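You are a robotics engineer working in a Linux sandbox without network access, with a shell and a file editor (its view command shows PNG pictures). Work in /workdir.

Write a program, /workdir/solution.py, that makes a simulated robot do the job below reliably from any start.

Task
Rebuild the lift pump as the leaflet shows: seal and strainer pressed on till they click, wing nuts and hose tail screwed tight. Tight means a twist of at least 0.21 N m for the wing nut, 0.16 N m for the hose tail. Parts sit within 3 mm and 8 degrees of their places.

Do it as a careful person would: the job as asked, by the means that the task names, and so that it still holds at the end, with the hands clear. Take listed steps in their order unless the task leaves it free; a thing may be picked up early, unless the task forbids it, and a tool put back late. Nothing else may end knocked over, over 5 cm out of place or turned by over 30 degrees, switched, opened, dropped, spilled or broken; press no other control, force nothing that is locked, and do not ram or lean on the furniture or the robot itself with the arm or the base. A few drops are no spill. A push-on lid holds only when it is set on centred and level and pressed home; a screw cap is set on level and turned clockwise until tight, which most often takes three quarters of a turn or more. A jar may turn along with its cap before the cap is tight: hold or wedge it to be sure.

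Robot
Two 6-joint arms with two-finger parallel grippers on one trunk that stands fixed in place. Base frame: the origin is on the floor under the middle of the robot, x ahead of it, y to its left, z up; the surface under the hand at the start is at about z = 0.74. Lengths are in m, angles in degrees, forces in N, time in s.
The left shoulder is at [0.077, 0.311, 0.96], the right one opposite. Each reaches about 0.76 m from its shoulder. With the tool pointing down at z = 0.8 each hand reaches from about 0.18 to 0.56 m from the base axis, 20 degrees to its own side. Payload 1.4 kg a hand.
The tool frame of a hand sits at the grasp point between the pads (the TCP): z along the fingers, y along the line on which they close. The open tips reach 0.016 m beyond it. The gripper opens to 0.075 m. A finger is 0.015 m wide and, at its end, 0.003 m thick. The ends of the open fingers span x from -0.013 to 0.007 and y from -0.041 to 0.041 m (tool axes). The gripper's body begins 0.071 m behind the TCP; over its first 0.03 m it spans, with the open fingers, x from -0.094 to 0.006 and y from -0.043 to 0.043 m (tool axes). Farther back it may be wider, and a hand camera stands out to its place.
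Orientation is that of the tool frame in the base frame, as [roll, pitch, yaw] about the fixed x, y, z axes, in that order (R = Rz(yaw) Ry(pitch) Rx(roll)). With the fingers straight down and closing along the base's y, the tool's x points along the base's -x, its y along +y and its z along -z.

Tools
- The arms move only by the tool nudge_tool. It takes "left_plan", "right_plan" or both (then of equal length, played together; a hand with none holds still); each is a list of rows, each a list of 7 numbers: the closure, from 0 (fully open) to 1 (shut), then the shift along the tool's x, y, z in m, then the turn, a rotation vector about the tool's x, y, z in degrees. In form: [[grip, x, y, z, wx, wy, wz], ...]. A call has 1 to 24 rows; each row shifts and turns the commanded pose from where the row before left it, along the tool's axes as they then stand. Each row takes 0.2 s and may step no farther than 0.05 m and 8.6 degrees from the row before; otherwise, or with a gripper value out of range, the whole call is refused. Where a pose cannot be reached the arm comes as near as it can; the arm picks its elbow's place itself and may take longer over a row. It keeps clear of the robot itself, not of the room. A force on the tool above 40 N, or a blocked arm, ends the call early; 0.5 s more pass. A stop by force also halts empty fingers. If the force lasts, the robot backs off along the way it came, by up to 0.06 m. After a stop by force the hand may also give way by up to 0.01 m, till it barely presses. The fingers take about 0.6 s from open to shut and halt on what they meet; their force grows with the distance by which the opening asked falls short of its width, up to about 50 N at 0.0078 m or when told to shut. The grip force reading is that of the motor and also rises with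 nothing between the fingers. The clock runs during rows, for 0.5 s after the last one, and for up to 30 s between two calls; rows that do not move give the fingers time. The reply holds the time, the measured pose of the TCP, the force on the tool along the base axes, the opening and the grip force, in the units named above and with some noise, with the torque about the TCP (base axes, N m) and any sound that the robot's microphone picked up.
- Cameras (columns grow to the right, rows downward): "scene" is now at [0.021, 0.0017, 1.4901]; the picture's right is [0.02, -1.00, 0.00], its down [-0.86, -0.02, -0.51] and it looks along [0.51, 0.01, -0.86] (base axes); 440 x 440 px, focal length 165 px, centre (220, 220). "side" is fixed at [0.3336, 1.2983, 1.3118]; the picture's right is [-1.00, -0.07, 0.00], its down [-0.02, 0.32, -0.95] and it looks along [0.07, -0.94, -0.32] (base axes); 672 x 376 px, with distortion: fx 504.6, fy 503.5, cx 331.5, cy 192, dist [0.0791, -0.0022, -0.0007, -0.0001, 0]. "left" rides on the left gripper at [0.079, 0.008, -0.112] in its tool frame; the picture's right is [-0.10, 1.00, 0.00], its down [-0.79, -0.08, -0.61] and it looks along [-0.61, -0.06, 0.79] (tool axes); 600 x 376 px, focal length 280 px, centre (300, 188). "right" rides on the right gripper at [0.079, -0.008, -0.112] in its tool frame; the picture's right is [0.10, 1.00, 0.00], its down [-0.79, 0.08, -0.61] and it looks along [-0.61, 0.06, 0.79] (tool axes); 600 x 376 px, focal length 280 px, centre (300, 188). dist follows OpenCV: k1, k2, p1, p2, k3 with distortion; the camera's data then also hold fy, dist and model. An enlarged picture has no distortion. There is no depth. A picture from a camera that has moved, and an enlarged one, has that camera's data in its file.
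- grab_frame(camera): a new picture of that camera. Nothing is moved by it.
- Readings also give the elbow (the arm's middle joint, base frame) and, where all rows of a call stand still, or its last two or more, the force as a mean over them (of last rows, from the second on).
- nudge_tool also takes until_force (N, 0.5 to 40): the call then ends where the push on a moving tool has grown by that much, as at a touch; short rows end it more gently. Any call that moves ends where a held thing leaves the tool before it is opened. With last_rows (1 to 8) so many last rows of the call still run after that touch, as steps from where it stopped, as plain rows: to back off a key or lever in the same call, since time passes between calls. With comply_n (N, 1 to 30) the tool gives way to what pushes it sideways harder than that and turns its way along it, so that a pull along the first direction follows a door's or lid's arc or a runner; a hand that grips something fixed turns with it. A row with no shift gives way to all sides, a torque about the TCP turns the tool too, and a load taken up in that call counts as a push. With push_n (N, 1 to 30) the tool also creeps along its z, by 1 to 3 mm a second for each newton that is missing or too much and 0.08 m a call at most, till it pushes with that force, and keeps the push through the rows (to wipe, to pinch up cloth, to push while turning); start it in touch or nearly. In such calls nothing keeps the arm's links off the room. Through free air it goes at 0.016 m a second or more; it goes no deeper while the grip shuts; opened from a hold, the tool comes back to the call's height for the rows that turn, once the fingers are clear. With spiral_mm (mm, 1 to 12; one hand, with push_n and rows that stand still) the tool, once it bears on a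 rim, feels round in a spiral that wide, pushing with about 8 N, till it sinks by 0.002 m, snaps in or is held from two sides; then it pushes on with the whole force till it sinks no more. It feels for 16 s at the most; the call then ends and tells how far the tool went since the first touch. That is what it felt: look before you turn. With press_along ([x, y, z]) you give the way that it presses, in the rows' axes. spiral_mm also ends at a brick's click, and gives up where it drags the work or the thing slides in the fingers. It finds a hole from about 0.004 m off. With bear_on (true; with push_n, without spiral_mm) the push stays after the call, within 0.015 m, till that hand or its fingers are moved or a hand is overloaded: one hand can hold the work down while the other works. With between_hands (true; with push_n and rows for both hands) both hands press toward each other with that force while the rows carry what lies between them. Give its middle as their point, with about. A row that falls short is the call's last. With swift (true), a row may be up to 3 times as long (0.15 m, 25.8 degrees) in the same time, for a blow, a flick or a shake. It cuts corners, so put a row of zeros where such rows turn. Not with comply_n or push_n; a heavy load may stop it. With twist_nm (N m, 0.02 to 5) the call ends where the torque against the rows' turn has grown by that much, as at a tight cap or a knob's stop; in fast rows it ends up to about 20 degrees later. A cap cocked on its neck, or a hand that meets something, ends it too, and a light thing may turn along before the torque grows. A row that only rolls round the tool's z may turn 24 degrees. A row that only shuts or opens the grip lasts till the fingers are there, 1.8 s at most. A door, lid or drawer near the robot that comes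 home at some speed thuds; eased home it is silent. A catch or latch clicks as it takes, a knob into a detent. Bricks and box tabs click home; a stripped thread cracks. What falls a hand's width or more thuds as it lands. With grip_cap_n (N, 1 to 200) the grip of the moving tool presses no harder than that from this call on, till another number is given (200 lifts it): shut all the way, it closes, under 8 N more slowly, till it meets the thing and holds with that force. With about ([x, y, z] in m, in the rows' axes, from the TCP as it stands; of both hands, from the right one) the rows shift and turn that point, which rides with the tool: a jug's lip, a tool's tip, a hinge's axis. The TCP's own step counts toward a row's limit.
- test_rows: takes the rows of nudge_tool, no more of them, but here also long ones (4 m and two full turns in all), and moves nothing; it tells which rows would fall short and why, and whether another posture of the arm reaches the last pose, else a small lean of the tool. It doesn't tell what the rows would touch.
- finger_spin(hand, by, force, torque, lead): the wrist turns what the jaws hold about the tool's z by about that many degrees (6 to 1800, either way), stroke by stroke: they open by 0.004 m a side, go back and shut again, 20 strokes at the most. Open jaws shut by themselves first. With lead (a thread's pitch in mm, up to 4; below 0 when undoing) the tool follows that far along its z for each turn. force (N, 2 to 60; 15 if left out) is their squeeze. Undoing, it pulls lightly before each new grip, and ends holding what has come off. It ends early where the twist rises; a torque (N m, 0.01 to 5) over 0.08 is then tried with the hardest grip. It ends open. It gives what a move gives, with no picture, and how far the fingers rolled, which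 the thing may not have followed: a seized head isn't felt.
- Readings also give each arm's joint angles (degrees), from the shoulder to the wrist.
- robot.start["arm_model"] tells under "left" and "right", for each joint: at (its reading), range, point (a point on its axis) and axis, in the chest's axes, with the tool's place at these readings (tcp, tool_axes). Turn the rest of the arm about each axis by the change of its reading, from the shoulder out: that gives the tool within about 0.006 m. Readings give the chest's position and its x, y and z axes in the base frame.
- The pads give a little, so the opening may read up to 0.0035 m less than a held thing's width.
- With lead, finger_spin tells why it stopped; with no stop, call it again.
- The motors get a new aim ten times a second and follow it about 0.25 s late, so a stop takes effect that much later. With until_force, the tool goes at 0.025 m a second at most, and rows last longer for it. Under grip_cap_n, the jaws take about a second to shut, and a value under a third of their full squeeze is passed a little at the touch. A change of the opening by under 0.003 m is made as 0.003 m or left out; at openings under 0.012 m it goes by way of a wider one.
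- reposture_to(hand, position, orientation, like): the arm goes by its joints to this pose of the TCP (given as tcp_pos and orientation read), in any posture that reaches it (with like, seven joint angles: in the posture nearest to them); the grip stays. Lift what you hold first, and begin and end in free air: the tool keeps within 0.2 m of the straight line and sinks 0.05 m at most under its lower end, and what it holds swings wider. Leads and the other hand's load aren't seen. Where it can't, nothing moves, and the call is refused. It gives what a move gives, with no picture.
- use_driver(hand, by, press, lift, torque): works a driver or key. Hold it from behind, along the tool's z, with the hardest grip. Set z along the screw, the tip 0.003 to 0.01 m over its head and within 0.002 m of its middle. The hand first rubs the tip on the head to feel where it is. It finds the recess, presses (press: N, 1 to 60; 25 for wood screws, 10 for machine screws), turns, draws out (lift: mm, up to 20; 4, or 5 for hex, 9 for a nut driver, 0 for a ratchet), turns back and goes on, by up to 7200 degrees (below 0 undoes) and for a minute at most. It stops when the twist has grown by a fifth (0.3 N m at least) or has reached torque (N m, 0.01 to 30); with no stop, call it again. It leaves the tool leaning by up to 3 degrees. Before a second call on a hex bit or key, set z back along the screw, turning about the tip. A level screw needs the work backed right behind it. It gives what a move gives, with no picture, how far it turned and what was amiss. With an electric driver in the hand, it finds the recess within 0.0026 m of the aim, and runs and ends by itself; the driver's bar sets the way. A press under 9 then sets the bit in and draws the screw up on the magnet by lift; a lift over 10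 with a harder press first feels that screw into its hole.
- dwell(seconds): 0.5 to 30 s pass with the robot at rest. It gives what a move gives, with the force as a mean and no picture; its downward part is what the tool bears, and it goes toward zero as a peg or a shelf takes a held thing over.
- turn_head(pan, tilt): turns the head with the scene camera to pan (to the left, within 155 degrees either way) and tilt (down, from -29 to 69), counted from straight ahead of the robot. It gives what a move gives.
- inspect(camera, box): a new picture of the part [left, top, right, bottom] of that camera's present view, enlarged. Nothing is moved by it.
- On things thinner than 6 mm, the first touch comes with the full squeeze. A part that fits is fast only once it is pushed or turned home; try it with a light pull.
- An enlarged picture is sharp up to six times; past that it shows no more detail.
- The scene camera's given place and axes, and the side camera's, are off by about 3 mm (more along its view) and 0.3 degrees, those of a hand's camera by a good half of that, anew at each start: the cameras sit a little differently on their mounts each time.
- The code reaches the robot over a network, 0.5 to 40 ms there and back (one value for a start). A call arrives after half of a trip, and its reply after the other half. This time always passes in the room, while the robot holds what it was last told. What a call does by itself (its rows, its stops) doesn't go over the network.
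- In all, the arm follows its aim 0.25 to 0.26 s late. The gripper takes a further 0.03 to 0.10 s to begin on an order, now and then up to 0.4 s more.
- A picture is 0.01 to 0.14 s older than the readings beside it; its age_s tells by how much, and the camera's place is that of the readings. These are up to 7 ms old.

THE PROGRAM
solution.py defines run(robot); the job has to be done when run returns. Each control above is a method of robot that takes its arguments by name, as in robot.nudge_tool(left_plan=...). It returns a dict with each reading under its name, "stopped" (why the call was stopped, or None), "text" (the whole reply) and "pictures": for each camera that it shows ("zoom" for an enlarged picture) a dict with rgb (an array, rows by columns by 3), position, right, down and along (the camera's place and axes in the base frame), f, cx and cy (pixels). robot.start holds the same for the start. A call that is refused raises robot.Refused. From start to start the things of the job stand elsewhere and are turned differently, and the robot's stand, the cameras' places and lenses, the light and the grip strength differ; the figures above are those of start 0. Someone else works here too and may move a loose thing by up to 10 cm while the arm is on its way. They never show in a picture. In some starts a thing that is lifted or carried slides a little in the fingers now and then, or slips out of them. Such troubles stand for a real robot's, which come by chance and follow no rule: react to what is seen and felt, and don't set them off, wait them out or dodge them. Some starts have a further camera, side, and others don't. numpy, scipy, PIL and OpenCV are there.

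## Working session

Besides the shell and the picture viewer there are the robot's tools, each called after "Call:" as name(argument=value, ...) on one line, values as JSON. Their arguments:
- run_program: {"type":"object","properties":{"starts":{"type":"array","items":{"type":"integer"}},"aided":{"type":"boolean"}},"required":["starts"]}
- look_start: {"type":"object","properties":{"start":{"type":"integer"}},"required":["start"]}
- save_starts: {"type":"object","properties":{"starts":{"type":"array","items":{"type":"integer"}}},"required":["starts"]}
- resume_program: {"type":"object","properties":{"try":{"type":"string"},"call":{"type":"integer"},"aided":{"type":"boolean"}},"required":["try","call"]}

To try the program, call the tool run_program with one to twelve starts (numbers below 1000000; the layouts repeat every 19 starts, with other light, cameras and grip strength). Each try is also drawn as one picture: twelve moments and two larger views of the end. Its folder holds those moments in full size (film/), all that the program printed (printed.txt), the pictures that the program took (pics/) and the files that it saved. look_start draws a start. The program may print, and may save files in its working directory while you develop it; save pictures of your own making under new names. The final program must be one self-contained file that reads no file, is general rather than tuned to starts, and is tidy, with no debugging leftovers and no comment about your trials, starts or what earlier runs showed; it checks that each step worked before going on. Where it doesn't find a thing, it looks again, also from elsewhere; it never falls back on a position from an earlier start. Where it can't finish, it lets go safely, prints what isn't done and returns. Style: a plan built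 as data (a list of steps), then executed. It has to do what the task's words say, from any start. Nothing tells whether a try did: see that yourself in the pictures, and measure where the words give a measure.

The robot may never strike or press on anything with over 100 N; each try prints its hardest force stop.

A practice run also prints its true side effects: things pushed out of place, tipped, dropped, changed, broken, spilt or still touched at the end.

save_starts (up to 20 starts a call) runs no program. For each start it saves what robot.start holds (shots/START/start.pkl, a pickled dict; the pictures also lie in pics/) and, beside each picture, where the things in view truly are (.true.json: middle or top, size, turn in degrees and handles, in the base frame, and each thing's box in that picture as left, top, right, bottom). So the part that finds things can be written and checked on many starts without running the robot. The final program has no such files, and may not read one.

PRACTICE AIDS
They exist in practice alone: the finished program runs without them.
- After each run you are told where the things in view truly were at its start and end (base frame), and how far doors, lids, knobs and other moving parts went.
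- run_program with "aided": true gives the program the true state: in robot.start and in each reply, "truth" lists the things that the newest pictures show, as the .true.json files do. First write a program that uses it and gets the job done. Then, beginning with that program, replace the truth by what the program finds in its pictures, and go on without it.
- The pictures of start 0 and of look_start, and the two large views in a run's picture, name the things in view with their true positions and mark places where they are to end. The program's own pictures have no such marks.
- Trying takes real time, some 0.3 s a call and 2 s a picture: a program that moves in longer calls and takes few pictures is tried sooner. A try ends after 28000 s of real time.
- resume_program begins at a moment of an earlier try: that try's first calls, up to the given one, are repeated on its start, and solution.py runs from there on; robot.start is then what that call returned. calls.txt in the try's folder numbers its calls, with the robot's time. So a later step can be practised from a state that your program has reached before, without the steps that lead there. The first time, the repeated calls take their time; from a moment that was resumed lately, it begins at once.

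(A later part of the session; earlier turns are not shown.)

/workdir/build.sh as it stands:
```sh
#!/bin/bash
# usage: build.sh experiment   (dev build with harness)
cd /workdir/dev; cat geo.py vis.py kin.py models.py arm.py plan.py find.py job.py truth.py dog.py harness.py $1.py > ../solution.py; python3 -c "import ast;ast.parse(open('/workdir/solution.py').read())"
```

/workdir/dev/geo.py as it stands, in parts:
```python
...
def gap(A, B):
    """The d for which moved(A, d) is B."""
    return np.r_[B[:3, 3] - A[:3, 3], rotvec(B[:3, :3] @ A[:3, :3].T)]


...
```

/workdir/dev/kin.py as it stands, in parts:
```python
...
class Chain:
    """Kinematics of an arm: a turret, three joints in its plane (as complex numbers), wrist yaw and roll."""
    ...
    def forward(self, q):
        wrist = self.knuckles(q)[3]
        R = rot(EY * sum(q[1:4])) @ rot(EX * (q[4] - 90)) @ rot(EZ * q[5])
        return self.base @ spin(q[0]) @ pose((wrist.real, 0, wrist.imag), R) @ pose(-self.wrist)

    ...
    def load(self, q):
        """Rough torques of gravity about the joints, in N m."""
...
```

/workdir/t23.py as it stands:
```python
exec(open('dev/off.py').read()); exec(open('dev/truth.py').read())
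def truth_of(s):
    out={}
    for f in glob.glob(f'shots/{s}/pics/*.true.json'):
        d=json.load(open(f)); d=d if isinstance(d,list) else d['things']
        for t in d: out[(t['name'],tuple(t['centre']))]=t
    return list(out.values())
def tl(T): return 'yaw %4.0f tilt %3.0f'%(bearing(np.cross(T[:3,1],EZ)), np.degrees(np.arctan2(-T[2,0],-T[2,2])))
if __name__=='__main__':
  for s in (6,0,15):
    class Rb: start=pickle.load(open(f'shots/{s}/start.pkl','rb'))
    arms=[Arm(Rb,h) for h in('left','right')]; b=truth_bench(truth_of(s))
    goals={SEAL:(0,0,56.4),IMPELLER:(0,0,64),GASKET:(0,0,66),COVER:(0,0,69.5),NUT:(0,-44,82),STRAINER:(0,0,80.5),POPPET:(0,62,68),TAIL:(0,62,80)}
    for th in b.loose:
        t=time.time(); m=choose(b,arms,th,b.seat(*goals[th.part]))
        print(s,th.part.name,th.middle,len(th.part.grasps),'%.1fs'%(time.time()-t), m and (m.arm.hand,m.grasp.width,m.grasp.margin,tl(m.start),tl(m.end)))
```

```bash
cd /workdir/dev; cat models.py arm.py
```

```text
# ---------------------------------------------------------------- the kit and the hand

TABLE_TOP, BOARD_TOP = 740.0, 754.0
STUDS = (-90, 30, 150)
STUD_CIRCLE, STUD_TOP = 44.0, 85.7
OUTLET = (0.0, 62.0)

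BOARD = Shape(
    box((-125, 125), (-290, 290), (TABLE_TOP - BOARD_TOP, 0)),
    *[tube(0, 2.3, -1, 5.4, (-75, y)) for y in (-110, -172, -234)],
    tube(7.2, 11.3, -1, 8.7, (-75, 245)), tube(0, 9.3, -1, 3.5, (50, 255)), tube(0, 19.8, -1, 3.5, (50, -150)))

PUMP = Shape(
    box((-46.2, 46.2), (-54.7, 54.7), (0, 6.8)),
    *[box(xs, (-64.4, 64.4), (0, 6.3)) for xs in ((-54.4, -46.3), (46.3, 54.4))],
    *[box((-54.4, 54.4), ys, (0, 6.3)) for ys in ((-64.4, -56.4), (56.4, 64.4))],
    Lathe([(0, 6), (36, 6), (36, 48.2), (33.9, 50.3), (0, 50.3)]),
    Lathe([(0, 49), (28.9, 49), (28.9, 66), (22, 66), (22, 56.4), (0, 56.4)]),
    Lathe([(0, 55), (3.95, 55), (3.95, 79), (0, 79)], rings=()),
    tube(0, 13, 50.4, 73.8, OUTLET), tube(8.25, 9.9, 73, 84.1, OUTLET), box((-7.9, 7.9), (25, 52), (50.4, 64)),
    *[solid for a in STUDS for solid in (
        tube(0, 7.9, 50.4, 66, polar(STUD_CIRCLE, a)), box((25, STUD_CIRCLE), (-6.9, 6.9), (50.4, 66), a),
        Lathe([(0, 65), (2.9, 65), (2.9, STUD_TOP - 0.9), (2, STUD_TOP), (0, STUD_TOP)], polar(STUD_CIRCLE, a), (3,)))])

KIT = Shape(*PUMP.solids, *BOARD.solids)
POSTS = Shape(tube(0, 7.5, -1, 7, (-75, 115)), tube(0, 12, -1, 7, (-75, 180)), tube(0, 25, -1, 8, (35, 175)))
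STAND = box((-120, 164), (-455, 455), (800, 860))


def ears(width, height):
    return [solid for a in STUDS for solid in (tube(3.6, 8, 0, height, polar(STUD_CIRCLE, a)),
                                               box((26, 39), (-width / 2, width / 2), (0, height), a))]


def vanes():
    solids = []
    for turn in range(0, 360, 60):
        line = [polar(r, a + turn) for r, a in ((7, 38), (13.5, 43.8), (19.7, 56.4))]
        for p, q in zip(line, line[1:]):
            side = np.cross(unit(q - p), EZ) * 0.76
            solids.append(Convex([end + s * side + z * EZ for end in (p, q) for s in (-1, 1) for z in (1, 9.3)]))
    return solids


PAD_SPOTS = [(-3.5, 10), (-2, 7), (-1, 5), (0, 3.5), (0, 2.5), (3, 5), (3, 3), (-3, 3.5)]


class Part:
    """A kind of loose part, upright on its origin.

    period: the turn about z after which it is the same (15 stands for round).
    pinches: the ways to hold it, as (the tool's bearing in the part's frame, width, height).
    rests: the tilts about x at which it can lie on a flat top.
    """

    def __init__(self, name, solids, period, pinches, rests=(0,), squeeze=50):
        self.name, self.shape, self.period, self.squeeze = name, Shape(*solids), period, squeeze
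        self.points = np.vstack([solid.edges(1e4 * EX, 2.0)[0] for solid in solids])
        self.middle = np.array([0, 0, self.points[:, 2].max() / 2])
        self.radius = norm(self.points - self.middle).max()
        self.spins = np.array([spin(a) for a in range(0, 360, period)])
        self.rests = {tilt: self.resting(rot(EX * tilt)) for tilt in rests}
        tilts = range(-30, 61, 10) if len(rests) == 1 else range(-170, 181, 10)
        self.grasps = [Grasp(tool_pose((0, 0, height), yaw, tilt), width, *spot)
                       for yaw, width, height in pinches for tilt in tilts for spot in PAD_SPOTS]

    def resting(self, R):
        """Its pose when turned by R, with its lowest point at z = 0 and its middle over the origin."""
        x, y, _ = R @ self.middle
        return pose((-x, -y, -(self.points @ R[2]).min()), R)


class Grasp:
    """The tool's pose in a part's frame when the pinch lies on the pads at x, so deep behind their tips."""

    def __init__(self, pinch, width, x, depth):
        self.T, self.width = pinch @ pose((-x, 0, depth - 16)), width
        self.margin = min(depth, 6.5 - x, 0.7 * (x + 4 + depth))


WING = [(5.2, 2.7), (12.6, 6.4), (14.4, 12.6), (13.4, 18.9), (8.7, 19), (4.8, 8)]
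BARBS = [(7, 13), (7, 18.5), (8, 18.5), (7, 24.2), (8, 24.2), (7, 29.8), (8, 29.8), (7, 35.5)]

SEAL = Part('seal', [Lathe([(4.25, 0), (10, 0), (10, 2.65), (10, 4.74), (10, 7.5), (5, 7.5), (4.25, 6.75)])],
            15, [(0, 20, 5.5)], (0, 90))
IMPELLER = Part('impeller', [tube(4.22, 20, 0, 2.25), tube(4.22, 8, 1, 15), box((-4, 4), (-4.9, -2.87), (1, 14.999)), *vanes()],
                360, [(a, 16, 13.5) for a in range(0, 360, 15)])
GASKET = Part('gasket', [tube(22, 29, 0, 3.5), *ears(10, 3.5)],
              120, [(a + d, 58, 3) for a in (30, 90) for d in (-6, 0, 6)])
COVER = Part('cover', [Lathe([(9.9, 0), (29, 0), (29, 6.5), (26.8, 6.5), (26.8, 9.6), (13.9, 9.6), (13.9, 23.5), (9.9, 23.5)]),
                       *ears(12, 6.5)],
             120, [(a, 27.8, 18) for a in range(0, 120, 15)])
NUT = Part('wing nut', [tube(3.3, 7, 0, 8.5), *[Convex([(s * x, y, z) for x, z in WING for y in (-2.2, 2.2)]) for s in (-1, 1)]],
           180, [(0, 14, 6), (90, 28.8, 12.6)], (0, 90, 115))
STRAINER = Part('strainer', [Lathe([(0, 12.5), (14.4, 12.5), (14.4, 1), (15.2, 0), (17, 0), (17, 19.5), (14.5, 22), (0, 22)])],
                15, [(0, 34, 11)], (0, 90, 180))
POPPET = Part('poppet', [Lathe([(0, 0), (6, 0), (7, 1), (7, 14.7), (4, 17.8), (4, 37), (3, 38), (0, 38)])],
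              15, [(0, 8, 31)], (0, 90))
TAIL = Part('hose tail', [Lathe([(4.7, 10), (10.5, 10), (10.5, 0), (14.7, 0), (14.7, 8), (14.7, 13), *BARBS, (4.7, 35.5)],
                                rings=(0, 2, 3, 4, 5, 13, 14))],
            15, [(0, 29.4, 8), (0, 16, 27)], (0, 107))

FINGER = [(16, -4, 2.7), (-13, -32, 7.4), (-48, -94, 22), (-62, -94, 26)]


def hand_shape(opening):
    """What the hand hides from its own camera."""
    solids = [box((-94, 8), (-70, 70), (-110, -60), drawn=False)]
    for side in (-1, 1):
        cuts = [[(x, side * (opening / 2 + y), z) for x in (back, 6.5) for y in (-0.3, thick + 0.5)] for z, back, thick in FINGER]
        solids += [Convex(a + b, drawn=False) for a, b in zip(cuts, cuts[1:])]
    return Shape(*solids)


def open_fingers():
    """The edges that the hand's camera sees of the wide open fingers."""
    outer = [(6.4, 39.7, 13.7), (6.4, 44.5, -12.8), (6.4, 59.3, -48)]
    inner = [(6.4, 37, 13.7), (-6.5, 37, 13.7), (-40.5, 38.4, -27)]
    return Shape(*[Wire(np.array(outer[::-1] + inner) * (1, side, 1)) for side in (-1, 1)])


@functools.lru_cache(None)
def hand_balls(opening):
    """Balls (x, y, z, radius) in the tool frame that stand for the hand when clearances are reckoned."""
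    zs, backs, thicks = np.array(FINGER[::-1]).T
    balls = [(86, y, -120, 12) for y in (-8, 8)] + [(x, 0, -116, 10) for x in (10, 35, 60)]
    balls += [(x, y, -82, 20) for x in (-80, -45, -10) for y in (-45, -15, 15, 45)]
    balls += [(-50, 0, -120, 36), (-44, 0, -185, 70)]
    for z in (16, 14.5, 12, 8, 4, 0, -5, -11, -18, -26, -35, -45, -58):
        back, thick, step = np.interp(z, zs, backs), np.interp(z, zs, thicks), 3 + (16 - z) / 7
        for x in np.linspace(back + (z == 16), 6.5 - 1.5 * (z == 16), int((6.5 - back) / step) + 2):
            balls += [(x, side * (opening / 2 + y), z, (step - 3) / 3) for side in (-1, 1) for y in (0, thick)]
    return np.array(balls)


# ---------------------------------------------------------------- one arm, calibrated by its own camera

FULL_OPENING = 75.0
FRICTION = np.array([0.15, 0.33, 0.25, 0.2, 0.22, 0.22])
# What parts the true pose from the reading: joint offsets, sag under weight, backlash, the stand,
# the camera's mount, and a rest that holds only near the present posture.
ERROR_MEAN = np.array([[0] * 6, [0, 0.04, 0, 0.3, 0.6, 0], [-0.15, -0.04, -0.01, -0.03, -0.06, -0.06],
                       [0] * 6, [0] * 6, [0] * 6], float).ravel()
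ERROR_SPREAD = np.array([[1.5] * 6, [0, 0.08, 0.12, 0.3, 0.6, 0.8], [0.04] * 6,
                         [4, 4, 4, 0.7, 1.0, 0.7], [1.6] * 3 + [0.2] * 3, [0.3] * 3 + [0.06] * 3]).ravel()


class Trouble(Exception):
    """A step that went otherwise than planned."""


class Arm:
    """Poses given to it and told by it are the true ones of the fingers, in the bench's frame."""

    def __init__(self, robot, hand):
        self.robot, self.hand = robot, hand
        self.chain = Chain(robot.start, hand)
        self.view = robot.start['pictures'][hand]
        self.lens = inv(read_pose(robot.start, hand)) @ camera_pose(self.view)
        self.error, self.cov = ERROR_MEAN.copy(), np.diag(ERROR_SPREAD ** 2)
        self.q = self.aim = self.chain.inverse(read_pose(robot.start, hand))
        self.way, self.trim = np.zeros(6), np.zeros(6)
        self.closure, self.cap, self.adrift = 0.0, 200.0, False
        self.note(robot.start)

    def tool(self, q=None, error=None):
        offset, sag, slack, stand, _, rest = (self.error if error is None else error).reshape(6, 6)
        q = (self.q if q is None else q) + offset
        T = self.chain.forward(q + sag * self.chain.load(q) + slack * self.way)
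        return moved(self.chain.base, stand) @ inv(self.chain.base) @ T @ moved(np.eye(4), rest)

    def mount(self, error=None):
        return moved(np.eye(4), (self.error if error is None else error)[24:30]) @ self.lens

    def camera(self, error=None):
        return self.tool(None, error) @ self.mount(error)

    def rough_joints(self, T):
        offset, _, _, stand, _, rest = self.error.reshape(6, 6)
        base = self.chain.base
        return self.chain.inverse(base @ inv(moved(base, stand)) @ T @ inv(moved(np.eye(4), rest))) - offset

    def joints(self, T, way=None):
        offset, sag, slack = self.error[:18].reshape(3, 6)
        q = self.rough_joints(T)
        if np.isnan(q).any():
            raise Trouble('a pose is out of reach')
        return q - sag * self.chain.load(q + offset) - slack * (self.way if way is None else way)

    def note(self, reply):
        """Take in the readings of a reply."""
        q = self.chain.inverse(read_pose(reply, self.hand))
        keep = np.exp(-norm(q - self.q) / 25)
        decay = np.r_[np.ones(30), np.full(6, keep)]
        self.error = self.error * decay
        self.cov = self.cov * np.outer(decay, decay) + np.diag((1 - decay ** 2) * ERROR_SPREAD ** 2)
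        self.q, self.reply = q, reply
        self.opening = reply[self.hand + '_opening'] * 1000
        return reply

    def rows(self, path, pace):
        """Rows that lead the motors' aim through the joint angles in path, and each joint's last direction."""
        rows, way, q = [], self.way, self.aim
        for goal in path:
            d = gap(self.chain.forward(q), self.chain.forward(goal))
            count = int(max(norm(d[:3]) / 45, norm(d[3:]) / 8) / pace) + 1
            for count in range(count, 4 * count + 1):
                poses = [self.chain.forward(step) for step in np.linspace(q, goal, count + 1)]
                steps = np.array([gap(np.eye(4), inv(a) @ b) for a, b in zip(poses, poses[1:])])
                if norm(steps[:, :3]).max() < 49.5 and norm(steps[:, 3:]).max() < 8.55:
                    break
            rows += [[self.closure, *(step[:3] / 1000).tolist(), *step[3:].tolist()] for step in steps]
            way = np.clip(way + (goal - q) / FRICTION, -1, 1)
            q = goal
        return rows, way

    def run(self, path, pace=1.0, **options):
        """Aim the motors at the joint angles in path, one after the other."""
        rows, self.way = self.rows(path, pace)
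        self.aim = path[-1]
        for first in range(0, len(rows), 24):
            reply = self.note(self.robot.nudge_tool(**{self.hand + '_plan': rows[first:first + 24]}, **options))
            if reply['stopped'] or 'short' in reply['text']:
                self.aim, self.adrift = self.q, True
                break
        return reply

    def regain(self):
        """In free air: make the motors' aim known again after a call that ended early."""
        if self.adrift:
            T = self.chain.forward(self.aim)
            self.note(self.robot.reposture_to(
                hand=self.hand, position=(T[:3, 3] / 1000).tolist(),
                orientation=Rotation.from_matrix(T[:3, :3]).as_euler('xyz', degrees=True).tolist()))
            self.adrift = False

    def follow(self, path, pace=1.0, **options):
        """Bring the motors through path, aiming ahead by what friction takes."""
        way, q, aims = self.way, self.q, []
        for goal in path:
            way, q = np.clip(way + (goal - q) / FRICTION, -1, 1), goal
            aims.append(goal + FRICTION * way)
        return self.run(aims, pace, **options)

    def line(self, A, B, step=25.0):
        d = gap(A, B)
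        count = int(max(norm(d[:3]) / step, norm(d[3:]) / 8)) + 1
        return [self.joints(moved(A, d * i / count)) for i in range(1, count + 1)]

    def glide(self, T, step=25.0, **options):
        return self.follow(self.line(self.tool(), T, step), **options)

    def settle(self, T, within, tries=6):
        """Come down on T, each joint from one side, again and again till the tool is within so many mm."""
        drop = self.joints(T) - self.joints(shifted(T, 8 * EZ))
        way = np.where(np.abs(drop) > 0.1, np.sign(drop), 1)
        run_up = way * np.maximum(np.abs(drop), 0.9)
        for _ in range(tries):
            goal = self.joints(T, way)
            aim = goal + (FRICTION + self.trim) * way
            self.run([aim - run_up * share - 2 * FRICTION * way * (share == 1) for share in (1, 1, 0.6, 0.3, 0)])
            self.trim = np.clip(self.trim + 0.5 * (goal - self.q) * way, -0.4, 0.6)
            miss = gap(self.tool(), T)
            if norm(miss[:3] * (1, 1, 0.5)) < within:
                break
        return miss

    def grip(self, opening, force=None):
        """Open to so many mm, or (opening 0) shut with the force."""
        self.closure = float(np.clip(1 - opening / FULL_OPENING, 0, 1))
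        cap = 200.0 if force is None or force >= 50 else float(force)
        options = {} if cap == self.cap else {'grip_cap_n': cap}
        self.cap = cap
        return self.run([self.aim], **options)

    def look(self, point=None, radius=0.0):
        """A picture by the hand's camera, enlarged to a ball round point if one is given."""
        here = Picture(self.view, self.camera())
        half = 0 if point is None else np.clip(radius * here.f / max(here.local(point)[2], 60), 31, 188)
        if point is None or half == 188:
            shot = self.robot.grab_frame(camera=self.hand)['pictures'][self.hand]
        else:
            half = half * here.size / here.size[1]
            middle = np.clip(here.project(point), half, here.size - half)
            box = np.round(np.r_[middle - half, middle + half]).astype(int).tolist()
            shot = self.robot.inspect(camera=self.hand, box=box)['pictures']['zoom']
        self.q = self.chain.inverse(camera_pose(shot) @ inv(self.lens))
        return Picture(shot, self.camera())

    def learn(self, pictures, shape, T, place, others=(), least=0.35):
        """Correct the arm's errors by pictures of a shape known to be at T; place(error) is the camera's pose."""
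        at = place(self.error)
        pictures = [picture.placed(at) for picture in pictures]

        def seeming(error):
            return gap(T, at @ inv(place(error)) @ T)

        H = np.array([seeming(self.error + d) / 0.01 for d in 0.01 * np.eye(len(self.error))]).T
        S = H @ self.cov @ H.T + spread(0.02, 0.005)
        widest = min(pictures, key=lambda picture: picture.f)
        doubt = np.sqrt(np.trace(S[:3, :3])) * widest.f / norm(T[:3, 3] - at[:3, 3])
        guess = T
        if doubt > 4:
            rolls = (0,) if doubt < 12 else (-4, -2, 0, 2, 4)
            found = search(widest, shape, [moved(T, np.r_[0, 0, 0, at[:3, 2] * a]) for a in rolls], min(3 * doubt, 70), others)
            if not found:
                return False
            guess = fit([widest], shape, found[0][1], T, S, others, (8, 5, 3)).T
        result = fit(pictures, shape, guess, T, S, others, (8, 5, 3, 3))
        d, weight = gap(T, result.T), np.linalg.inv(S)
        if result.share < least or d @ weight @ d > 80:
            return False
        gain = self.cov @ H.T @ weight
        for _ in range(3):
            self.error = self.error + gain @ (d - seeming(self.error))
        self.cov = self.cov - gain @ (S - np.linalg.inv(result.info + weight)) @ gain.T
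        return True
```

```bash
cd /workdir/dev; cat plan.py find.py job.py truth.py dog.py harness.py x1.py build.sh off.py t23.py
```

```text
# ---------------------------------------------------------------- the bench, and ways to move things on it

HOVER = 45.0


class Thing:
    def __init__(self, part, T):
        self.part, self.T = part, T

    @property
    def middle(self):
        return apply(self.T, self.part.middle)


class Bench:
    """Where the kit, the parts and the clutter are."""

    def __init__(self, board):
        self.board, self.loose, self.built = board, [], []
        self.clutter = lambda P: np.full(len(P), 999.0)

    def seat(self, x, y, z):
        return self.board @ pose((x, y, z))

    def ground(self, P):
        """Height of the table, the board or what is fixed on it, under the points P."""
        P = apply(inv(self.board), np.atleast_2d(P))
        height = np.full(len(P), TABLE_TOP)
        for solid in BOARD.solids + POSTS.solids:
            top = solid.edges(1e4 * EX, 50.0)[0][:, 2].max()
            P[:, 2] = top - 0.1
            height = np.where(solid.distance(P) < 0, np.maximum(height, BOARD_TOP + top), height)
        return height

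    def clearance(self, balls, T, but=None):
        """The least gap between balls that ride on T and anything else."""
        P, r = apply(T, balls[:, :3]), balls[:, 3]
        gaps = np.min([P[:, 2] - TABLE_TOP, STAND.distance(P), self.clutter(P)], 0)
        shapes = [(BOARD, self.board, P[:, 2] - r < BOARD_TOP + 35),
                  (PUMP, self.board, norm(P - apply(self.board, 40 * EZ)) - r < 115)]
        shapes += [(thing.part.shape, thing.T, norm(P - thing.middle) - r < thing.part.radius + 25)
                   for thing in self.loose + self.built if thing is not but]
        for shape, at, near in shapes:
            if near.any():
                gaps[near] = np.minimum(gaps[near], shape.distance(apply(inv(at), P[near])))
        return (gaps - r).min()

    def route(self, arm, goal, balls):
        """Joint angles from where the arm is to goal, lifted at the shoulder as far as is needed."""
        ends = [(T[:3, 3], self.clearance(balls, T)) for T in (arm.tool(), arm.tool(goal))]
        best, best_path = -np.inf, None
        for lift in (0, 3, 6, 10, 15, 21, 28):
            corners = [arm.q, arm.q - lift * np.eye(6)[1], goal - lift * np.eye(6)[1], goal] if lift else [arm.q, goal]
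            spare = np.inf
            for a, b in zip(corners, corners[1:]):
                for q in np.linspace(a, b, int(norm(b - a) / 5) + 2)[1:]:
                    T = arm.tool(q)
                    wanted = min(22, *[room + 0.25 * norm(T[:3, 3] - end) for end, room in ends])
                    spare = min(spare, self.clearance(balls, T) - wanted)
            if spare > -2:
                return corners[1:]
            if spare > best:
                best, best_path = spare, corners[1:]
        if best < -15:
            raise Trouble('no free way for the arm')
        return best_path


def effort(arm, T):
    """How awkward tool poses are for the arm, with the hover above each; infinite where out of reach."""
    q = arm.rough_joints(T)
    leeway = np.minimum(arm.chain.leeway(q), arm.chain.leeway(arm.rough_joints(pose(HOVER * EZ) @ T)))
    tilt = np.degrees(np.arctan2(-T[..., 2, 0], -T[..., 2, 2]))
    cost = (((tilt - 15) / 22) ** 2 + (T[..., 2, 1] / 0.15) ** 2 + (np.maximum(0, 20 - leeway) / 8) ** 2
            + (q[..., 5] / 70) ** 2 + ((q[..., 4] - 90) / 40) ** 2)
    return np.where((leeway > 4) & (np.abs(T[..., 2, 1]) < 0.6) & (tilt > -45) & (tilt < 80), cost, np.inf)


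class Move:
    """Take a thing with grasp at the tool pose start and set it down, or fit it, at the tool pose end."""

    def __init__(self, arm, grasp, start, end, last):
        self.arm, self.grasp, self.start, self.end, self.last = arm, grasp, start, end, last


def approach_opening(grasp):
    return min(grasp.width + 14, FULL_OPENING)


def choose(bench, arms, thing, goal, stops=(), near=None):
    """The first Move of the easiest chain that brings thing to goal, directly or by way of the poses in stops."""
    part, places = thing.part, [thing.T, goal, *stops]
    G = np.array([grasp.T for grasp in part.grasps])
    shallow = np.array([(8 - grasp.margin) ** 2 / 9 for grasp in part.grasps])
    holds = part.spins[:, None] @ G
    place, hold, tool, cost = [], [], [], []
    for i, at in enumerate(places):
        turned = (holds[..., :3, 1] @ at[2, :3], holds[..., :3, 2] @ at[2, :3])
        s, g = np.nonzero((np.abs(turned[0]) < (0.6 if i == 0 else 0.05)) & (turned[1] < -0.17))
        T = at @ holds[s, g]
        for a, arm in enumerate(arms):
            c = effort(arm, T) + shallow[g] + 1
            if i == 0 and near is not None:
                c = c + np.degrees(np.arccos(np.clip(((T[:, :3, :3] * near[:3, :3]).sum((1, 2)) - 1) / 2, -1, 1))) / 20
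            ok = np.isfinite(c)
            place.append(np.full(ok.sum(), i))
            hold.append(a * len(G) + g[ok])
            tool.append(T[ok])
            cost.append(c[ok])
    place, hold, tool, cost = (np.concatenate(x) for x in (place, hold, tool, cost))
    checked = np.zeros(len(cost), bool)

    def sound(k):
        grasp = part.grasps[hold[k] % len(G)]
        balls = hand_balls(grasp.width + 2)
        if (part.shape.distance(apply(grasp.T, balls[:, :3])) - balls[:, 3]).min() < 0.5:
            cost[hold % len(G) == hold[k] % len(G)] = np.inf
            return False
        balls = hand_balls(grasp.width + 5 if place[k] == 1 else approach_opening(grasp))
        room = min(bench.clearance(balls, tool[k], thing), bench.clearance(balls, shifted(tool[k], HOVER * EZ), thing))
        cost[k] += np.inf if room < 0.2 else 2 * max(0, 2 - room) ** 2
        checked[k] = True
        return room >= 2

    for _ in range(4000):
        to_go = np.r_[np.inf, 0, np.full(len(stops), np.inf)]
        for _ in range(3 if len(stops) else 1):
            in_hand = np.full(len(arms) * len(G), np.inf)
            np.minimum.at(in_hand, hold, cost + to_go[place])
            np.minimum.at(to_go, place[place > 1], (cost + in_hand[hold] + 4)[place > 1])
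        chain, at = [], 0
        while at != 1 and len(chain) < 8:
            taking = np.where(place == at, cost + in_hand[hold], np.inf)
            if not np.isfinite(taking).any():
                return None
            take = taking.argmin()
            put = np.where(hold == hold[take], cost + to_go[place], np.inf).argmin()
            chain, at = chain + [take, put], place[put]
        if all(checked[k] or sound(k) for k in chain):
            take, put = chain[:2]
            return Move(arms[hold[take] // len(G)], part.grasps[hold[take] % len(G)], tool[take], tool[put], place[put] == 1)
    return None


# ---------------------------------------------------------------- finding things

def lie_doubt(bench, part, T):
    """Covariance of a resting pose: wide if the part may lean on an edge."""
    middle = apply(T, part.middle)
    ring = bench.ground([middle + polar(0.9 * part.radius, a) for a in range(0, 360, 30)])
    on_post = POSTS.distance(apply(inv(bench.board), [middle]) * (1, 1, 0))[0] < 0
    if np.ptp(ring) > 1 and not on_post:
        return spread((10, 10, 5), (15, 15, 30))
    return spread((10, 10, 0.8), (1, 1, 30)) if abs(T[2, 2]) > 0.99 else spread((10, 10, 1.2), (4, 4, 30))


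def ways_to_lie(bench, part, middle):
    """Poses that a part may have whose middle is over the given point."""
    ring = np.array([polar(0.9 * part.radius, a) for a in range(0, 360, 30)])
    heights = bench.ground(middle + ring)
    bases = [pose((*middle[:2], bench.ground(middle)[0]))]
    if np.ptp(heights) > 10:
        downhill = -unit((heights - heights.mean()) @ ring)
        bases += [pose((*middle[:2], heights.min() + 0.6 * np.ptp(heights)), rot(np.cross(EZ, downhill) * a)) for a in (15, 30)]
    return [base @ spin(yaw) @ rest for base in bases for tilt, rest in part.rests.items()
            for yaw in range(0, 360 if tilt % 180 else part.period, 15)]


def identify(bench, picture, part, guesses, reach, others=()):
    """The best fit of a part that lies within reach (mm) of one of the guessed poses."""
    eye = picture.at[:3, 3]
    scale = picture.f / picture.local(apply(guesses[0], part.middle))[2]
    shrink = int(np.clip(round(part.radius * scale / 16), 1, 6))
    best = Fit(guesses[0], np.zeros((6, 6)), 0.0, 0)
    for _, T, guess in search(picture, part.shape, guesses, reach * scale, others, shrink)[:5]:
        a, b = apply(guess, part.middle), apply(T, part.middle)
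        T = shifted(guess, eye + (b - eye) * (a[2] - eye[2]) / (b[2] - eye[2]) - a)
        reaches = [int(np.clip(r * scale, 3, 14)) for r in (2.5, 1.8, 1.2, 0.7, 0.5)]
        result = fit([picture], part.shape, T, T, lie_doubt(bench, part, T), others, reaches)
        if result.share > best.share:
            best = result
    return best


# ---------------------------------------------------------------- the job

class Job:
    def __init__(self, robot):
        self.robot = robot
        self.arms = [Arm(robot, hand) for hand in ('left', 'right')]
        self.bench = None

    def balls(self, arm, held=None):
        balls = hand_balls(round(arm.opening))
        return balls if held is None else np.vstack([balls, np.c_[apply(held.T, held.part.points[::5]), 0 * held.part.points[::5, 0]]])

    def travel(self, arm, T, held=None):
        arm.regain()
        arm.follow(self.bench.route(arm, arm.joints(T), self.balls(arm, held)))

    def parked(self, arm):
        side = np.sign(arm.chain.base[1, 3])
        return tool_pose((290, side * 370, 985), side * 17, 15)

    def park(self, arm):
        if norm(gap(arm.tool(), self.parked(arm))) > 30:
            self.travel(arm, self.parked(arm))

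    def occluders(self, arm, held=None, but=None):
        """What may hide things from the arm's camera."""
        tool = arm.tool()
        others = [(hand_shape(arm.opening), tool), (Shape(STAND), np.eye(4))]
        others += [(thing.part.shape, thing.T) for thing in self.bench.built if thing is not but]
        return others + ([(held.part.shape, tool @ held.T)] if held else [])

    def sight_pump(self, arm, held=None, wide=False):
        """Correct the arm's idea of its place by a look at the pump."""
        pictures = [arm.look(apply(self.bench.board, 45 * EZ), 75)] + ([arm.look()] if wide else [])
        return arm.learn(pictures, KIT, self.bench.board, arm.camera, self.occluders(arm, held))

    def viewpoint(self, arm, point, yaw, tilt, distance):
        """The tool pose from which the camera sees point just beyond the fingertips."""
        camera = tool_pose((0, 0, 0), yaw, tilt) @ arm.lens
        return tool_pose(point - distance * camera[:3, :3] @ unit(np.array([0, -0.33, 1])) - camera[:3, 3], yaw, tilt)

    def calibrate(self, arm):
        target = apply(self.bench.board, 50 * EZ)
        ahead = bearing(target - arm.chain.base[:3, 3])
        side, good = np.sign(arm.chain.base[1, 3]), 0
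        for turn, tilt, distance in [(0, 15, 270), (-50, 30, 240), (0, 45, 260), (55, 15, 230), (-85, -5, 240), (20, 30, 250), (-25, 20, 250)]:
            T = self.viewpoint(arm, target, ahead + side * turn, tilt, distance)
            if arm.chain.leeway(arm.rough_joints(T)) < 2 or self.bench.clearance(self.balls(arm), T) < 20:
                continue
            self.travel(arm, T)
            if not good:
                arm.learn([arm.look(apply(arm.tool(), (0, 0, 2)), 36)], open_fingers(), np.eye(4), arm.mount)
            good += self.sight_pump(arm, wide=True)
            if good == 4:
                return
        if good < 3:
            raise Trouble('the hand camera does not find the pump')

NAMES = {'shaft seal': SEAL, 'pump impeller': IMPELLER, 'pump gasket': GASKET, 'pump cover': COVER, 'wing nut': NUT, 'inlet strainer': STRAINER, 'valve poppet': POPPET, 'hose tail': TAIL}
def truth_bench(truth):
    """Coarse bench from the practice aid (orientation of lying/tilted things is only a guess)."""
    c = np.array([t for t in truth if t['name'] == 'pump motor'][0]['centre']) * 1000
    b = Bench(pose((c[0], c[1] - 10, BOARD_TOP)))
    for t in truth:
        if t['name'] in NAMES:
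            part = NAMES[t['name']]; m = np.array(t['centre']) * 1000
            R = rot(EZ * (t['yaw'] + (0 if part is NUT else 90))) @ rot(EX * (t['tilt'] if t['tilt'] > 60 else 0))
            if part in (GASKET, COVER): m = m + R @ [0, 9.5, 0]
            b.loose.append(Thing(part, pose(m - R @ part.middle, R)))
    x0 = c[0] + 168
    shirt = np.array([c[0] + 140, -422])
    b.clutter = lambda P: np.minimum((x0 - P[:, 0] + (P[:, 2] - TABLE_TOP) * 0.72) * 0.81, np.maximum(norm(P[:, :2] - shirt) - 90, P[:, 2] - 870))
    return b


import os as _os, threading as _th, faulthandler as _fh, sys as _sys
def watchdog(seconds):
    def bite():
        print('WATCHDOG'); _sys.stdout.flush()
        _fh.dump_traceback(open('watchdog.txt', 'w')); _os._exit(3)
    t = _th.Timer(seconds, bite); t.daemon = True; t.start()
    return t


# ======================= development harness (not part of the final program)
import pickle, time as _time, sys as _sys, traceback as _tb
np.set_printoptions(precision=2, suppress=True, linewidth=200)
_LOG = open('log.txt', 'w'); _T0 = _time.time(); _N = [0]; _NOW = [0.0]; _CALLS = [0]
def log(*a):
    print('[%3d %5.1f %4.0f]' % (_CALLS[0], _NOW[0], _time.time() - _T0), *a, file=_LOG); _LOG.flush()
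def tl(T): return 'p %s yaw %.0f tilt %.0f' % (T[:3, 3].round(1), bearing(np.cross(T[:3, 1], EZ)), np.degrees(np.arctan2(-T[2, 0], -T[2, 2])))
def overlay(name, p, items, others=(), extra=None):
    im = np.clip(p.smooth, 0, 255).astype(np.uint8)[:, :, ::-1].copy()
    for k, (shape, T) in enumerate(items):
        P, n = p.outline(shape, T, others, spacing=6)
        for u in p.project(apply(T, P)):
            cv2.circle(im, tuple(np.round(u * 16).astype(int)), 9, [(255, 0, 255), (0, 255, 0), (255, 255, 0), (0, 0, 255)][k % 4], -1, cv2.LINE_AA, 4)
    _N[0] += 1; fn = 'o%03d_%s' % (_N[0], name.replace(' ', '')); cv2.imwrite(fn + '.png', im)
    pickle.dump(dict(shot=p.shot, at=p.at, T=[T for _, T in items], extra=extra), open(fn + '.pkl', 'wb'))
    return fn
_pi = Picture.__init__
def _pinit(self, shot, at):
    _pi(self, shot, at); self.shot = {k: v for k, v in shot.items()}
Picture.__init__ = _pinit
class Spy:
    def __init__(self, robot): self._r = robot; self.start = robot.start; self.Refused = robot.Refused; self.truth = robot.start.get('truth')
    def __getattr__(self, name):
        f = getattr(self._r, name)
        def call(**k):
            r = f(**k); _CALLS[0] += 1; _NOW[0] = r.get('time_s', _NOW[0]); self.last = r
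            if r.get('truth'): self.truth = r['truth']
            odd = [l for l in r['text'].split('\n') if not l.startswith(('time_s', 'left_', 'right_', 'chest', 'head'))]
            if name not in ('grab_frame', 'inspect') or r['stopped']:
                odd = ' | '.join(odd)
                if odd not in self.__dict__.setdefault('_seen', set()) or r['stopped'] or 'sound' in odd or 'short' in odd:
                    self._seen.add(odd); log('   <%s %s> stopped=%s %s' % (name, {a: b for a, b in k.items() if 'plan' not in a and a not in ('position', 'orientation')}, r['stopped'], odd[:400]))
            return r
        return call
_learn = Arm.learn
def _learn2(self, pictures, shape, T, place, others=(), **k):
    before, mb = self.tool(), self.error[24:30].copy()
    ok = _learn(self, pictures, shape, T, place, others, **k)
    fn = overlay('learn', pictures[0].placed(place(self.error)), [(shape, T)], others)
    log(' learn', self.hand, ok, gap(before, self.tool()), 'mount', self.error[24:27], fn)
    return ok
Arm.learn = _learn2
def dev_run(robot, main, seconds):
    dog = watchdog(seconds)
    try: main(Spy(robot))
    except Exception: log(_tb.format_exc()); print(_tb.format_exc()[-600:])
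    dog.cancel()

def main(robot):
    job = Job(robot); L, R = job.arms
    job.bench = truth_bench(robot.start['truth'])
    job.park(L); job.park(R)
    robot.grab_frame(camera='scene'); job.bench = bench = truth_bench(robot.truth)
    job.calibrate(R)
    log('keys', sorted(R.reply)); log(R.reply['text'])
    R.grip(0)
    for tilt, x, y, yaw in ((0, 400, -90, 30), (-25, 330, -200, 20), (45, 490, -80, 30)):
        T = tool_pose((x, y, 800), yaw, tilt); b = hand_balls(0)
        low = (apply(T, b[:, :3])[:, 2] - b[:, 3]).min(); T = shifted(T, (BOARD_TOP - low) * EZ)
        job.travel(R, shifted(T, 40 * EZ)); job.sight_pump(R, wide=True) if tilt >= 0 else 0
        log('settle', R.settle(shifted(T, 5 * EZ), 0.7), R.trim)
        for dz in (3, 1, -1, -3, -5, -8, -12, -16, -20):
            r = R.run([R.aim + R.joints(shifted(T, dz * EZ)) - R.joints(shifted(T, (5 if dz == 3 else last) * EZ))]); last = dz
            log('tilt', tilt, 'dz', dz, 'at', gap(T, R.tool()), 'lag', R.aim - R.q, 'F', r['right_wrist_force'], r['right_wrist_torque'])
            if r['stopped'] or abs(r['right_wrist_force'][2]) > 26: break
        job.sight_pump(R, wide=True) if tilt >= 0 else 0
        log('seen at', gap(T, R.tool()), 'q', R.q)
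        R.glide(shifted(T, 50 * EZ))
    T = tool_pose((400, -90, 790), 30, 10); job.travel(R, T)
    R.glide(shifted(T, -30 * EZ), until_force=6); log('until', tl(R.tool()), R.reply['right_wrist_force'], R.adrift)
    R.run([R.aim]); log('still', tl(R.tool()), R.reply['right_wrist_force'])
    R.run([R.aim, R.aim, R.aim, R.aim, R.aim], push_n=15); log('push', tl(R.tool()), R.reply['right_wrist_force'])
    R.run([R.aim]); log('still', tl(R.tool()), R.reply['right_wrist_force'])
    R.glide(shifted(T, 30 * EZ)); log('up', gap(shifted(T, 30 * EZ), R.tool())); R.regain(); log('up', gap(shifted(T, 30 * EZ), R.tool()))
    for tilt, yaw in ((0, 0), (-20, 0), (0, 90), (20, 60)):
        for x in (260, 240, 220, 200, 185, 170, 160):
            G = tool_pose((x, -50, 758), yaw, tilt)
            rows, _ = R.rows([R.joints(tool_pose((300, -80, 800), yaw, tilt)), R.joints(G)], 1.0)
            t = robot._r.test_rows(right_plan=rows[:24])['text']
            log('probe', tilt, yaw, x, len(rows), 'model %.0f' % (STAND.distance(apply(G, hand_balls(0)[:, :3])) - hand_balls(0)[:, 3]).min(), t[:160].replace('\n', ' '))
            if 'short' in t: break
def run(robot): dev_run(robot, main, 600)
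# offline helpers
import pickle, sys, json, glob, time, os
sys.path.insert(0, '/workdir/dev')
for _f in ('geo', 'vis', 'kin', 'models', 'arm', 'plan', 'find', 'job'):
    if os.path.exists(f'/workdir/dev/{_f}.py'): exec(compile(open(f'/workdir/dev/{_f}.py').read(), f'/workdir/dev/{_f}.py', 'exec'))
from mont import mont
np.set_printoptions(precision=2, suppress=True, linewidth=170)
def load_old(d):
    out = {}
    for name, cam, m, r in pickle.load(open(d + '/log.pkl', 'rb')):
        p = Picture(dict(m, rgb=cv2.imread(f'{d}/{name}.png')[:, :, ::-1].copy()), camera_pose(m))
        p.r = r; p.cam = cam; p.name = name
        out[name] = p
    return out
def draw(p, items, scale=1, others=(), spacing=5):
    im = cv2.resize(np.clip(p.smooth, 0, 255).astype(np.uint8)[:, :, ::-1], None, fx=scale, fy=scale, interpolation=cv2.INTER_CUBIC)
    for k, (shape, T) in enumerate(items):
        P, n = p.outline(shape, T, others, spacing=spacing)
        for u in (p.project(apply(T, P)) + 0.5) * scale - 0.5:
            cv2.circle(im, tuple(np.round(u * 16).astype(int)), 10, [(255, 0, 255), (0, 255, 0), (255, 255, 0), (0, 0, 255)][k % 4], -1, cv2.LINE_AA, 4)
    return im
def all_edges(shape, eye, step):
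    return np.vstack([s.edges(eye, step)[0] for s in shape.solids])
def fit_params(make, par, groups, free, sigma=1.0, rounds=(6, 4, 3, 2, 2), verbose=True):
    """groups: list of dict(pics, T, others, mean, cov). Joint GN on poses and shape parameters."""
    from scipy.spatial import cKDTree
    par = dict(par); p0 = dict(par); m = len(free)
    for reach in rounds:
        shape = make(**par)
        pert = [make(**{**par, k: par[k] + 1e-4}) for k in free]
        H = np.eye(m) / sigma ** 2; g = np.array([p0[k] - par[k] for k in free]) / sigma ** 2
        back = []; ag = 0; n_all = 0
        for G in groups:
            T = G['T']; A = np.zeros((6 + m, 6 + m)); b = np.zeros(6 + m)
            for p in G['pics']:
                P, n = p.outline(shape, T, G.get('others', ()), spacing=4)
                if len(P) < 5: continue
                eye = (inv(T) @ p.at)[:3, 3]; step = max(0.4, 4 * norm(eye) / p.f)
                E0 = all_edges(shape, eye, step); idx = cKDTree(E0).query(P)[1]
                X = apply(T, P); uv = p.project(X); C = p.local(X)
                off, st = p.edges_near(uv, n, reach + 1)
                w = np.tanh(st / 2) ** 2 / (1 + (off / (0.45 * reach)) ** 2) ** 2
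                bi = w.argmax(1)[:, None]; miss = np.take_along_axis(off, bi, 1)[:, 0]; w = np.take_along_axis(w, bi, 1)[:, 0]
                gg = (p.f / C[:, 2:] * np.c_[n, -(n * C[:, :2]).sum(1) / C[:, 2]]) @ p.at[:3, :3].T
                Js = []
                for s in pert:
                    E1 = all_edges(s, eye, step)
                    d = (E1[idx] - P) if len(E1) == len(E0) else E1[cKDTree(E1).query(P)[1]] - P
                    d[norm(d) > 0.01] = 0
                    Js.append(((d @ T[:3, :3].T) * gg).sum(1) / 1e-4)
                J = np.c_[gg, np.radians(np.cross(X - T[:3, 3], gg)), np.array(Js).T]
                A += (J.T * w) @ J; b += (J.T * w) @ miss; ag += w.sum(); n_all += len(w)
            pr = np.linalg.inv(G['cov']) if 'cov' in G else np.eye(6) * 0.01
            A[:6, :6] += pr
            if 'mean' in G: b[:6] += pr @ gap(T, G['mean'])
            Ai = np.linalg.inv(A[:6, :6])
            H += A[6:, 6:] - A[6:, :6] @ Ai @ A[:6, 6:]; g += b[6:] - A[6:, :6] @ Ai @ b[:6]
            back.append((G, Ai, A[:6, 6:], b[:6]))
        d = np.linalg.solve(H, g)
        for k, x in zip(free, d): par[k] += x
        for G, Ai, B, b in back: G['T'] = moved(G['T'], Ai @ (b - B @ d))
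    if verbose:
        sd = np.sqrt(np.diag(np.linalg.inv(H)))
        print('share %.3f' % (ag / n_all), ', '.join(f'{k}={par[k]:.2f}' + (f'(±{s:.2f})' if s > 0.1 else '') for k, s in zip(free, sd)))
    return parcat: build.sh: No such file or directory
cat: t23.py: No such file or directory
```

View /workdir/runs/009_start6/film.png

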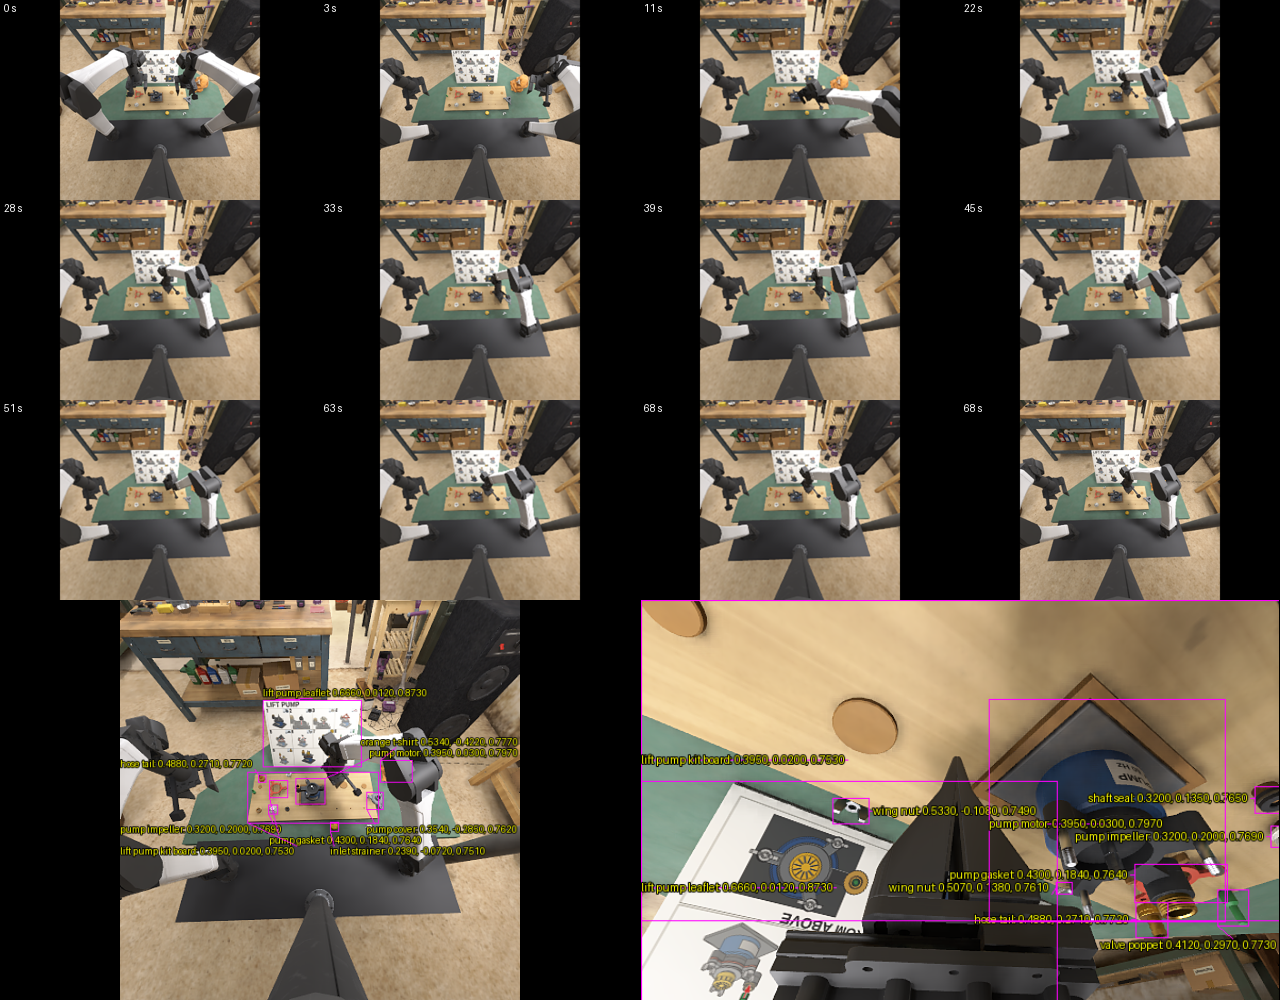

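```bash
cd /workdir; cat build.sh; cat t23.py; cat > t24.py <<'E'
from dev.off import *
s = pickle.load(open('shots/6/start.pkl','rb'))
c = Chain(s,'right')
def jac(q): return np.array([gap(c.forward(q), c.forward(q+d*0.01))/0.01 for d in np.eye(6)]).T
for q,lag,F in [([31.48,49.74,82.7,47.54,89.16,2.22],[0.22,2.83,0.39,-2.89,0.38,0.41],[-0.8,-2.2,9.2]),([20.36,52.62,88.27,64.9,89.6,1.04],[0.1,3.11,0.55,-3.74,0.17,0.19],[1.0,-1.3,10.3]),([26.45,41.13,115.79,-26.96,87.05,-1.36],[0.17,1.61,0.07,3.36,0.11,0.34],[-1.4,-0.4,3.9])]:
    J=jac(np.array(q)); Jv=J[:3]*180/np.pi/1000; Jw=J[3:]
    print('tau from F', -Jv.T@F, 'K lag', np.radians(lag)*[80,80,80,10,10,10])
    tau=np.radians(lag)*[80,80,80,10,10,10]
    print('  wrench', np.linalg.solve(np.vstack([Jv,Jw]).T, -tau))
print(c.low,c.high,c.wrist, c.bones, c.base)
E
python3 t24.py; grep -n "" runs/009_start6/calls.txt | sed -n 66,76p | cut -c1-200
```

```text
#!/bin/bash
# usage: build.sh experiment   (dev build with harness)
cd /workdir/dev; cat geo.py vis.py kin.py models.py arm.py plan.py find.py job.py truth.py dog.py harness.py $1.py > ../solution.py; python3 -c "import ast;ast.parse(open('/workdir/solution.py').read())"
exec(open('dev/off.py').read()); exec(open('dev/truth.py').read())
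def truth_of(s):
    out={}
    for f in glob.glob(f'shots/{s}/pics/*.true.json'):
        d=json.load(open(f)); d=d if isinstance(d,list) else d['things']
        for t in d: out[(t['name'],tuple(t['centre']))]=t
    return list(out.values())
def tl(T): return 'yaw %4.0f tilt %3.0f'%(bearing(np.cross(T[:3,1],EZ)), np.degrees(np.arctan2(-T[2,0],-T[2,2])))
if __name__=='__main__':
  for s in (6,0,15):
    class Rb: start=pickle.load(open(f'shots/{s}/start.pkl','rb'))
    arms=[Arm(Rb,h) for h in('left','right')]; b=truth_bench(truth_of(s))
    goals={SEAL:(0,0,56.4),IMPELLER:(0,0,64),GASKET:(0,0,66),COVER:(0,0,69.5),NUT:(0,-44,82),STRAINER:(0,0,80.5),POPPET:(0,62,68),TAIL:(0,62,80)}
    for th in b.loose:
        t=time.time(); m=choose(b,arms,th,b.seat(*goals[th.part]))
        print(s,th.part.name,th.middle,len(th.part.grasps),'%.1fs'%(time.time()-t), m and (m.arm.hand,m.grasp.width,m.grasp.margin,tl(m.start),tl(m.end)))
tau from F [ 0.57  3.14  0.97 -0.84 -0.2   0.06] K lag [ 0.31  3.95  0.54 -0.5   0.07  0.07]
  wrench [-7.   -5.28  9.52  1.19 -1.63 -0.  ]
tau from F [ 0.45  2.84  0.76 -1.39 -0.24  0.07] K lag [ 0.14  4.34  0.77 -0.65  0.03  0.03]
  wrench [-6.01 -2.65 12.03  0.89 -2.2  -0.04]
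tau from F [-0.14  1.6   0.64  0.34  0.07 -0.02] K lag [0.24 2.25 0.1  0.59 0.02 0.06]
  wrench [-5.34 -3.41  5.18  0.47 -0.84  0.05]
[-148.  -88.    2.  -88.    2. -118.] [173. 118. 175.  88. 178. 118.] [ -44.01    0.01 -166.34] [ -0.07+263.96j -59.98+245.05j   0.05 +73.93j] [[   1.      0.      0.     59.94]
 [  -0.      1.      0.   -299.91]
 [   0.      0.      1.    919.  ]
 [   0.      0.      0.      1.  ]]
66:66 57.7 s grab_frame
67:67 59.0 s nudge_tool
68:68 61.0 s nudge_tool
69:69 62.8 s nudge_tool
70:70 63.5 s nudge_tool
71:71 65.0 s nudge_tool
72:72 65.8 s nudge_tool
73:73 66.7 s nudge_tool
74:74 67.5 s reposture_to
75:75 67.5 s test_rows
76:76 67.5 s test_rows
```

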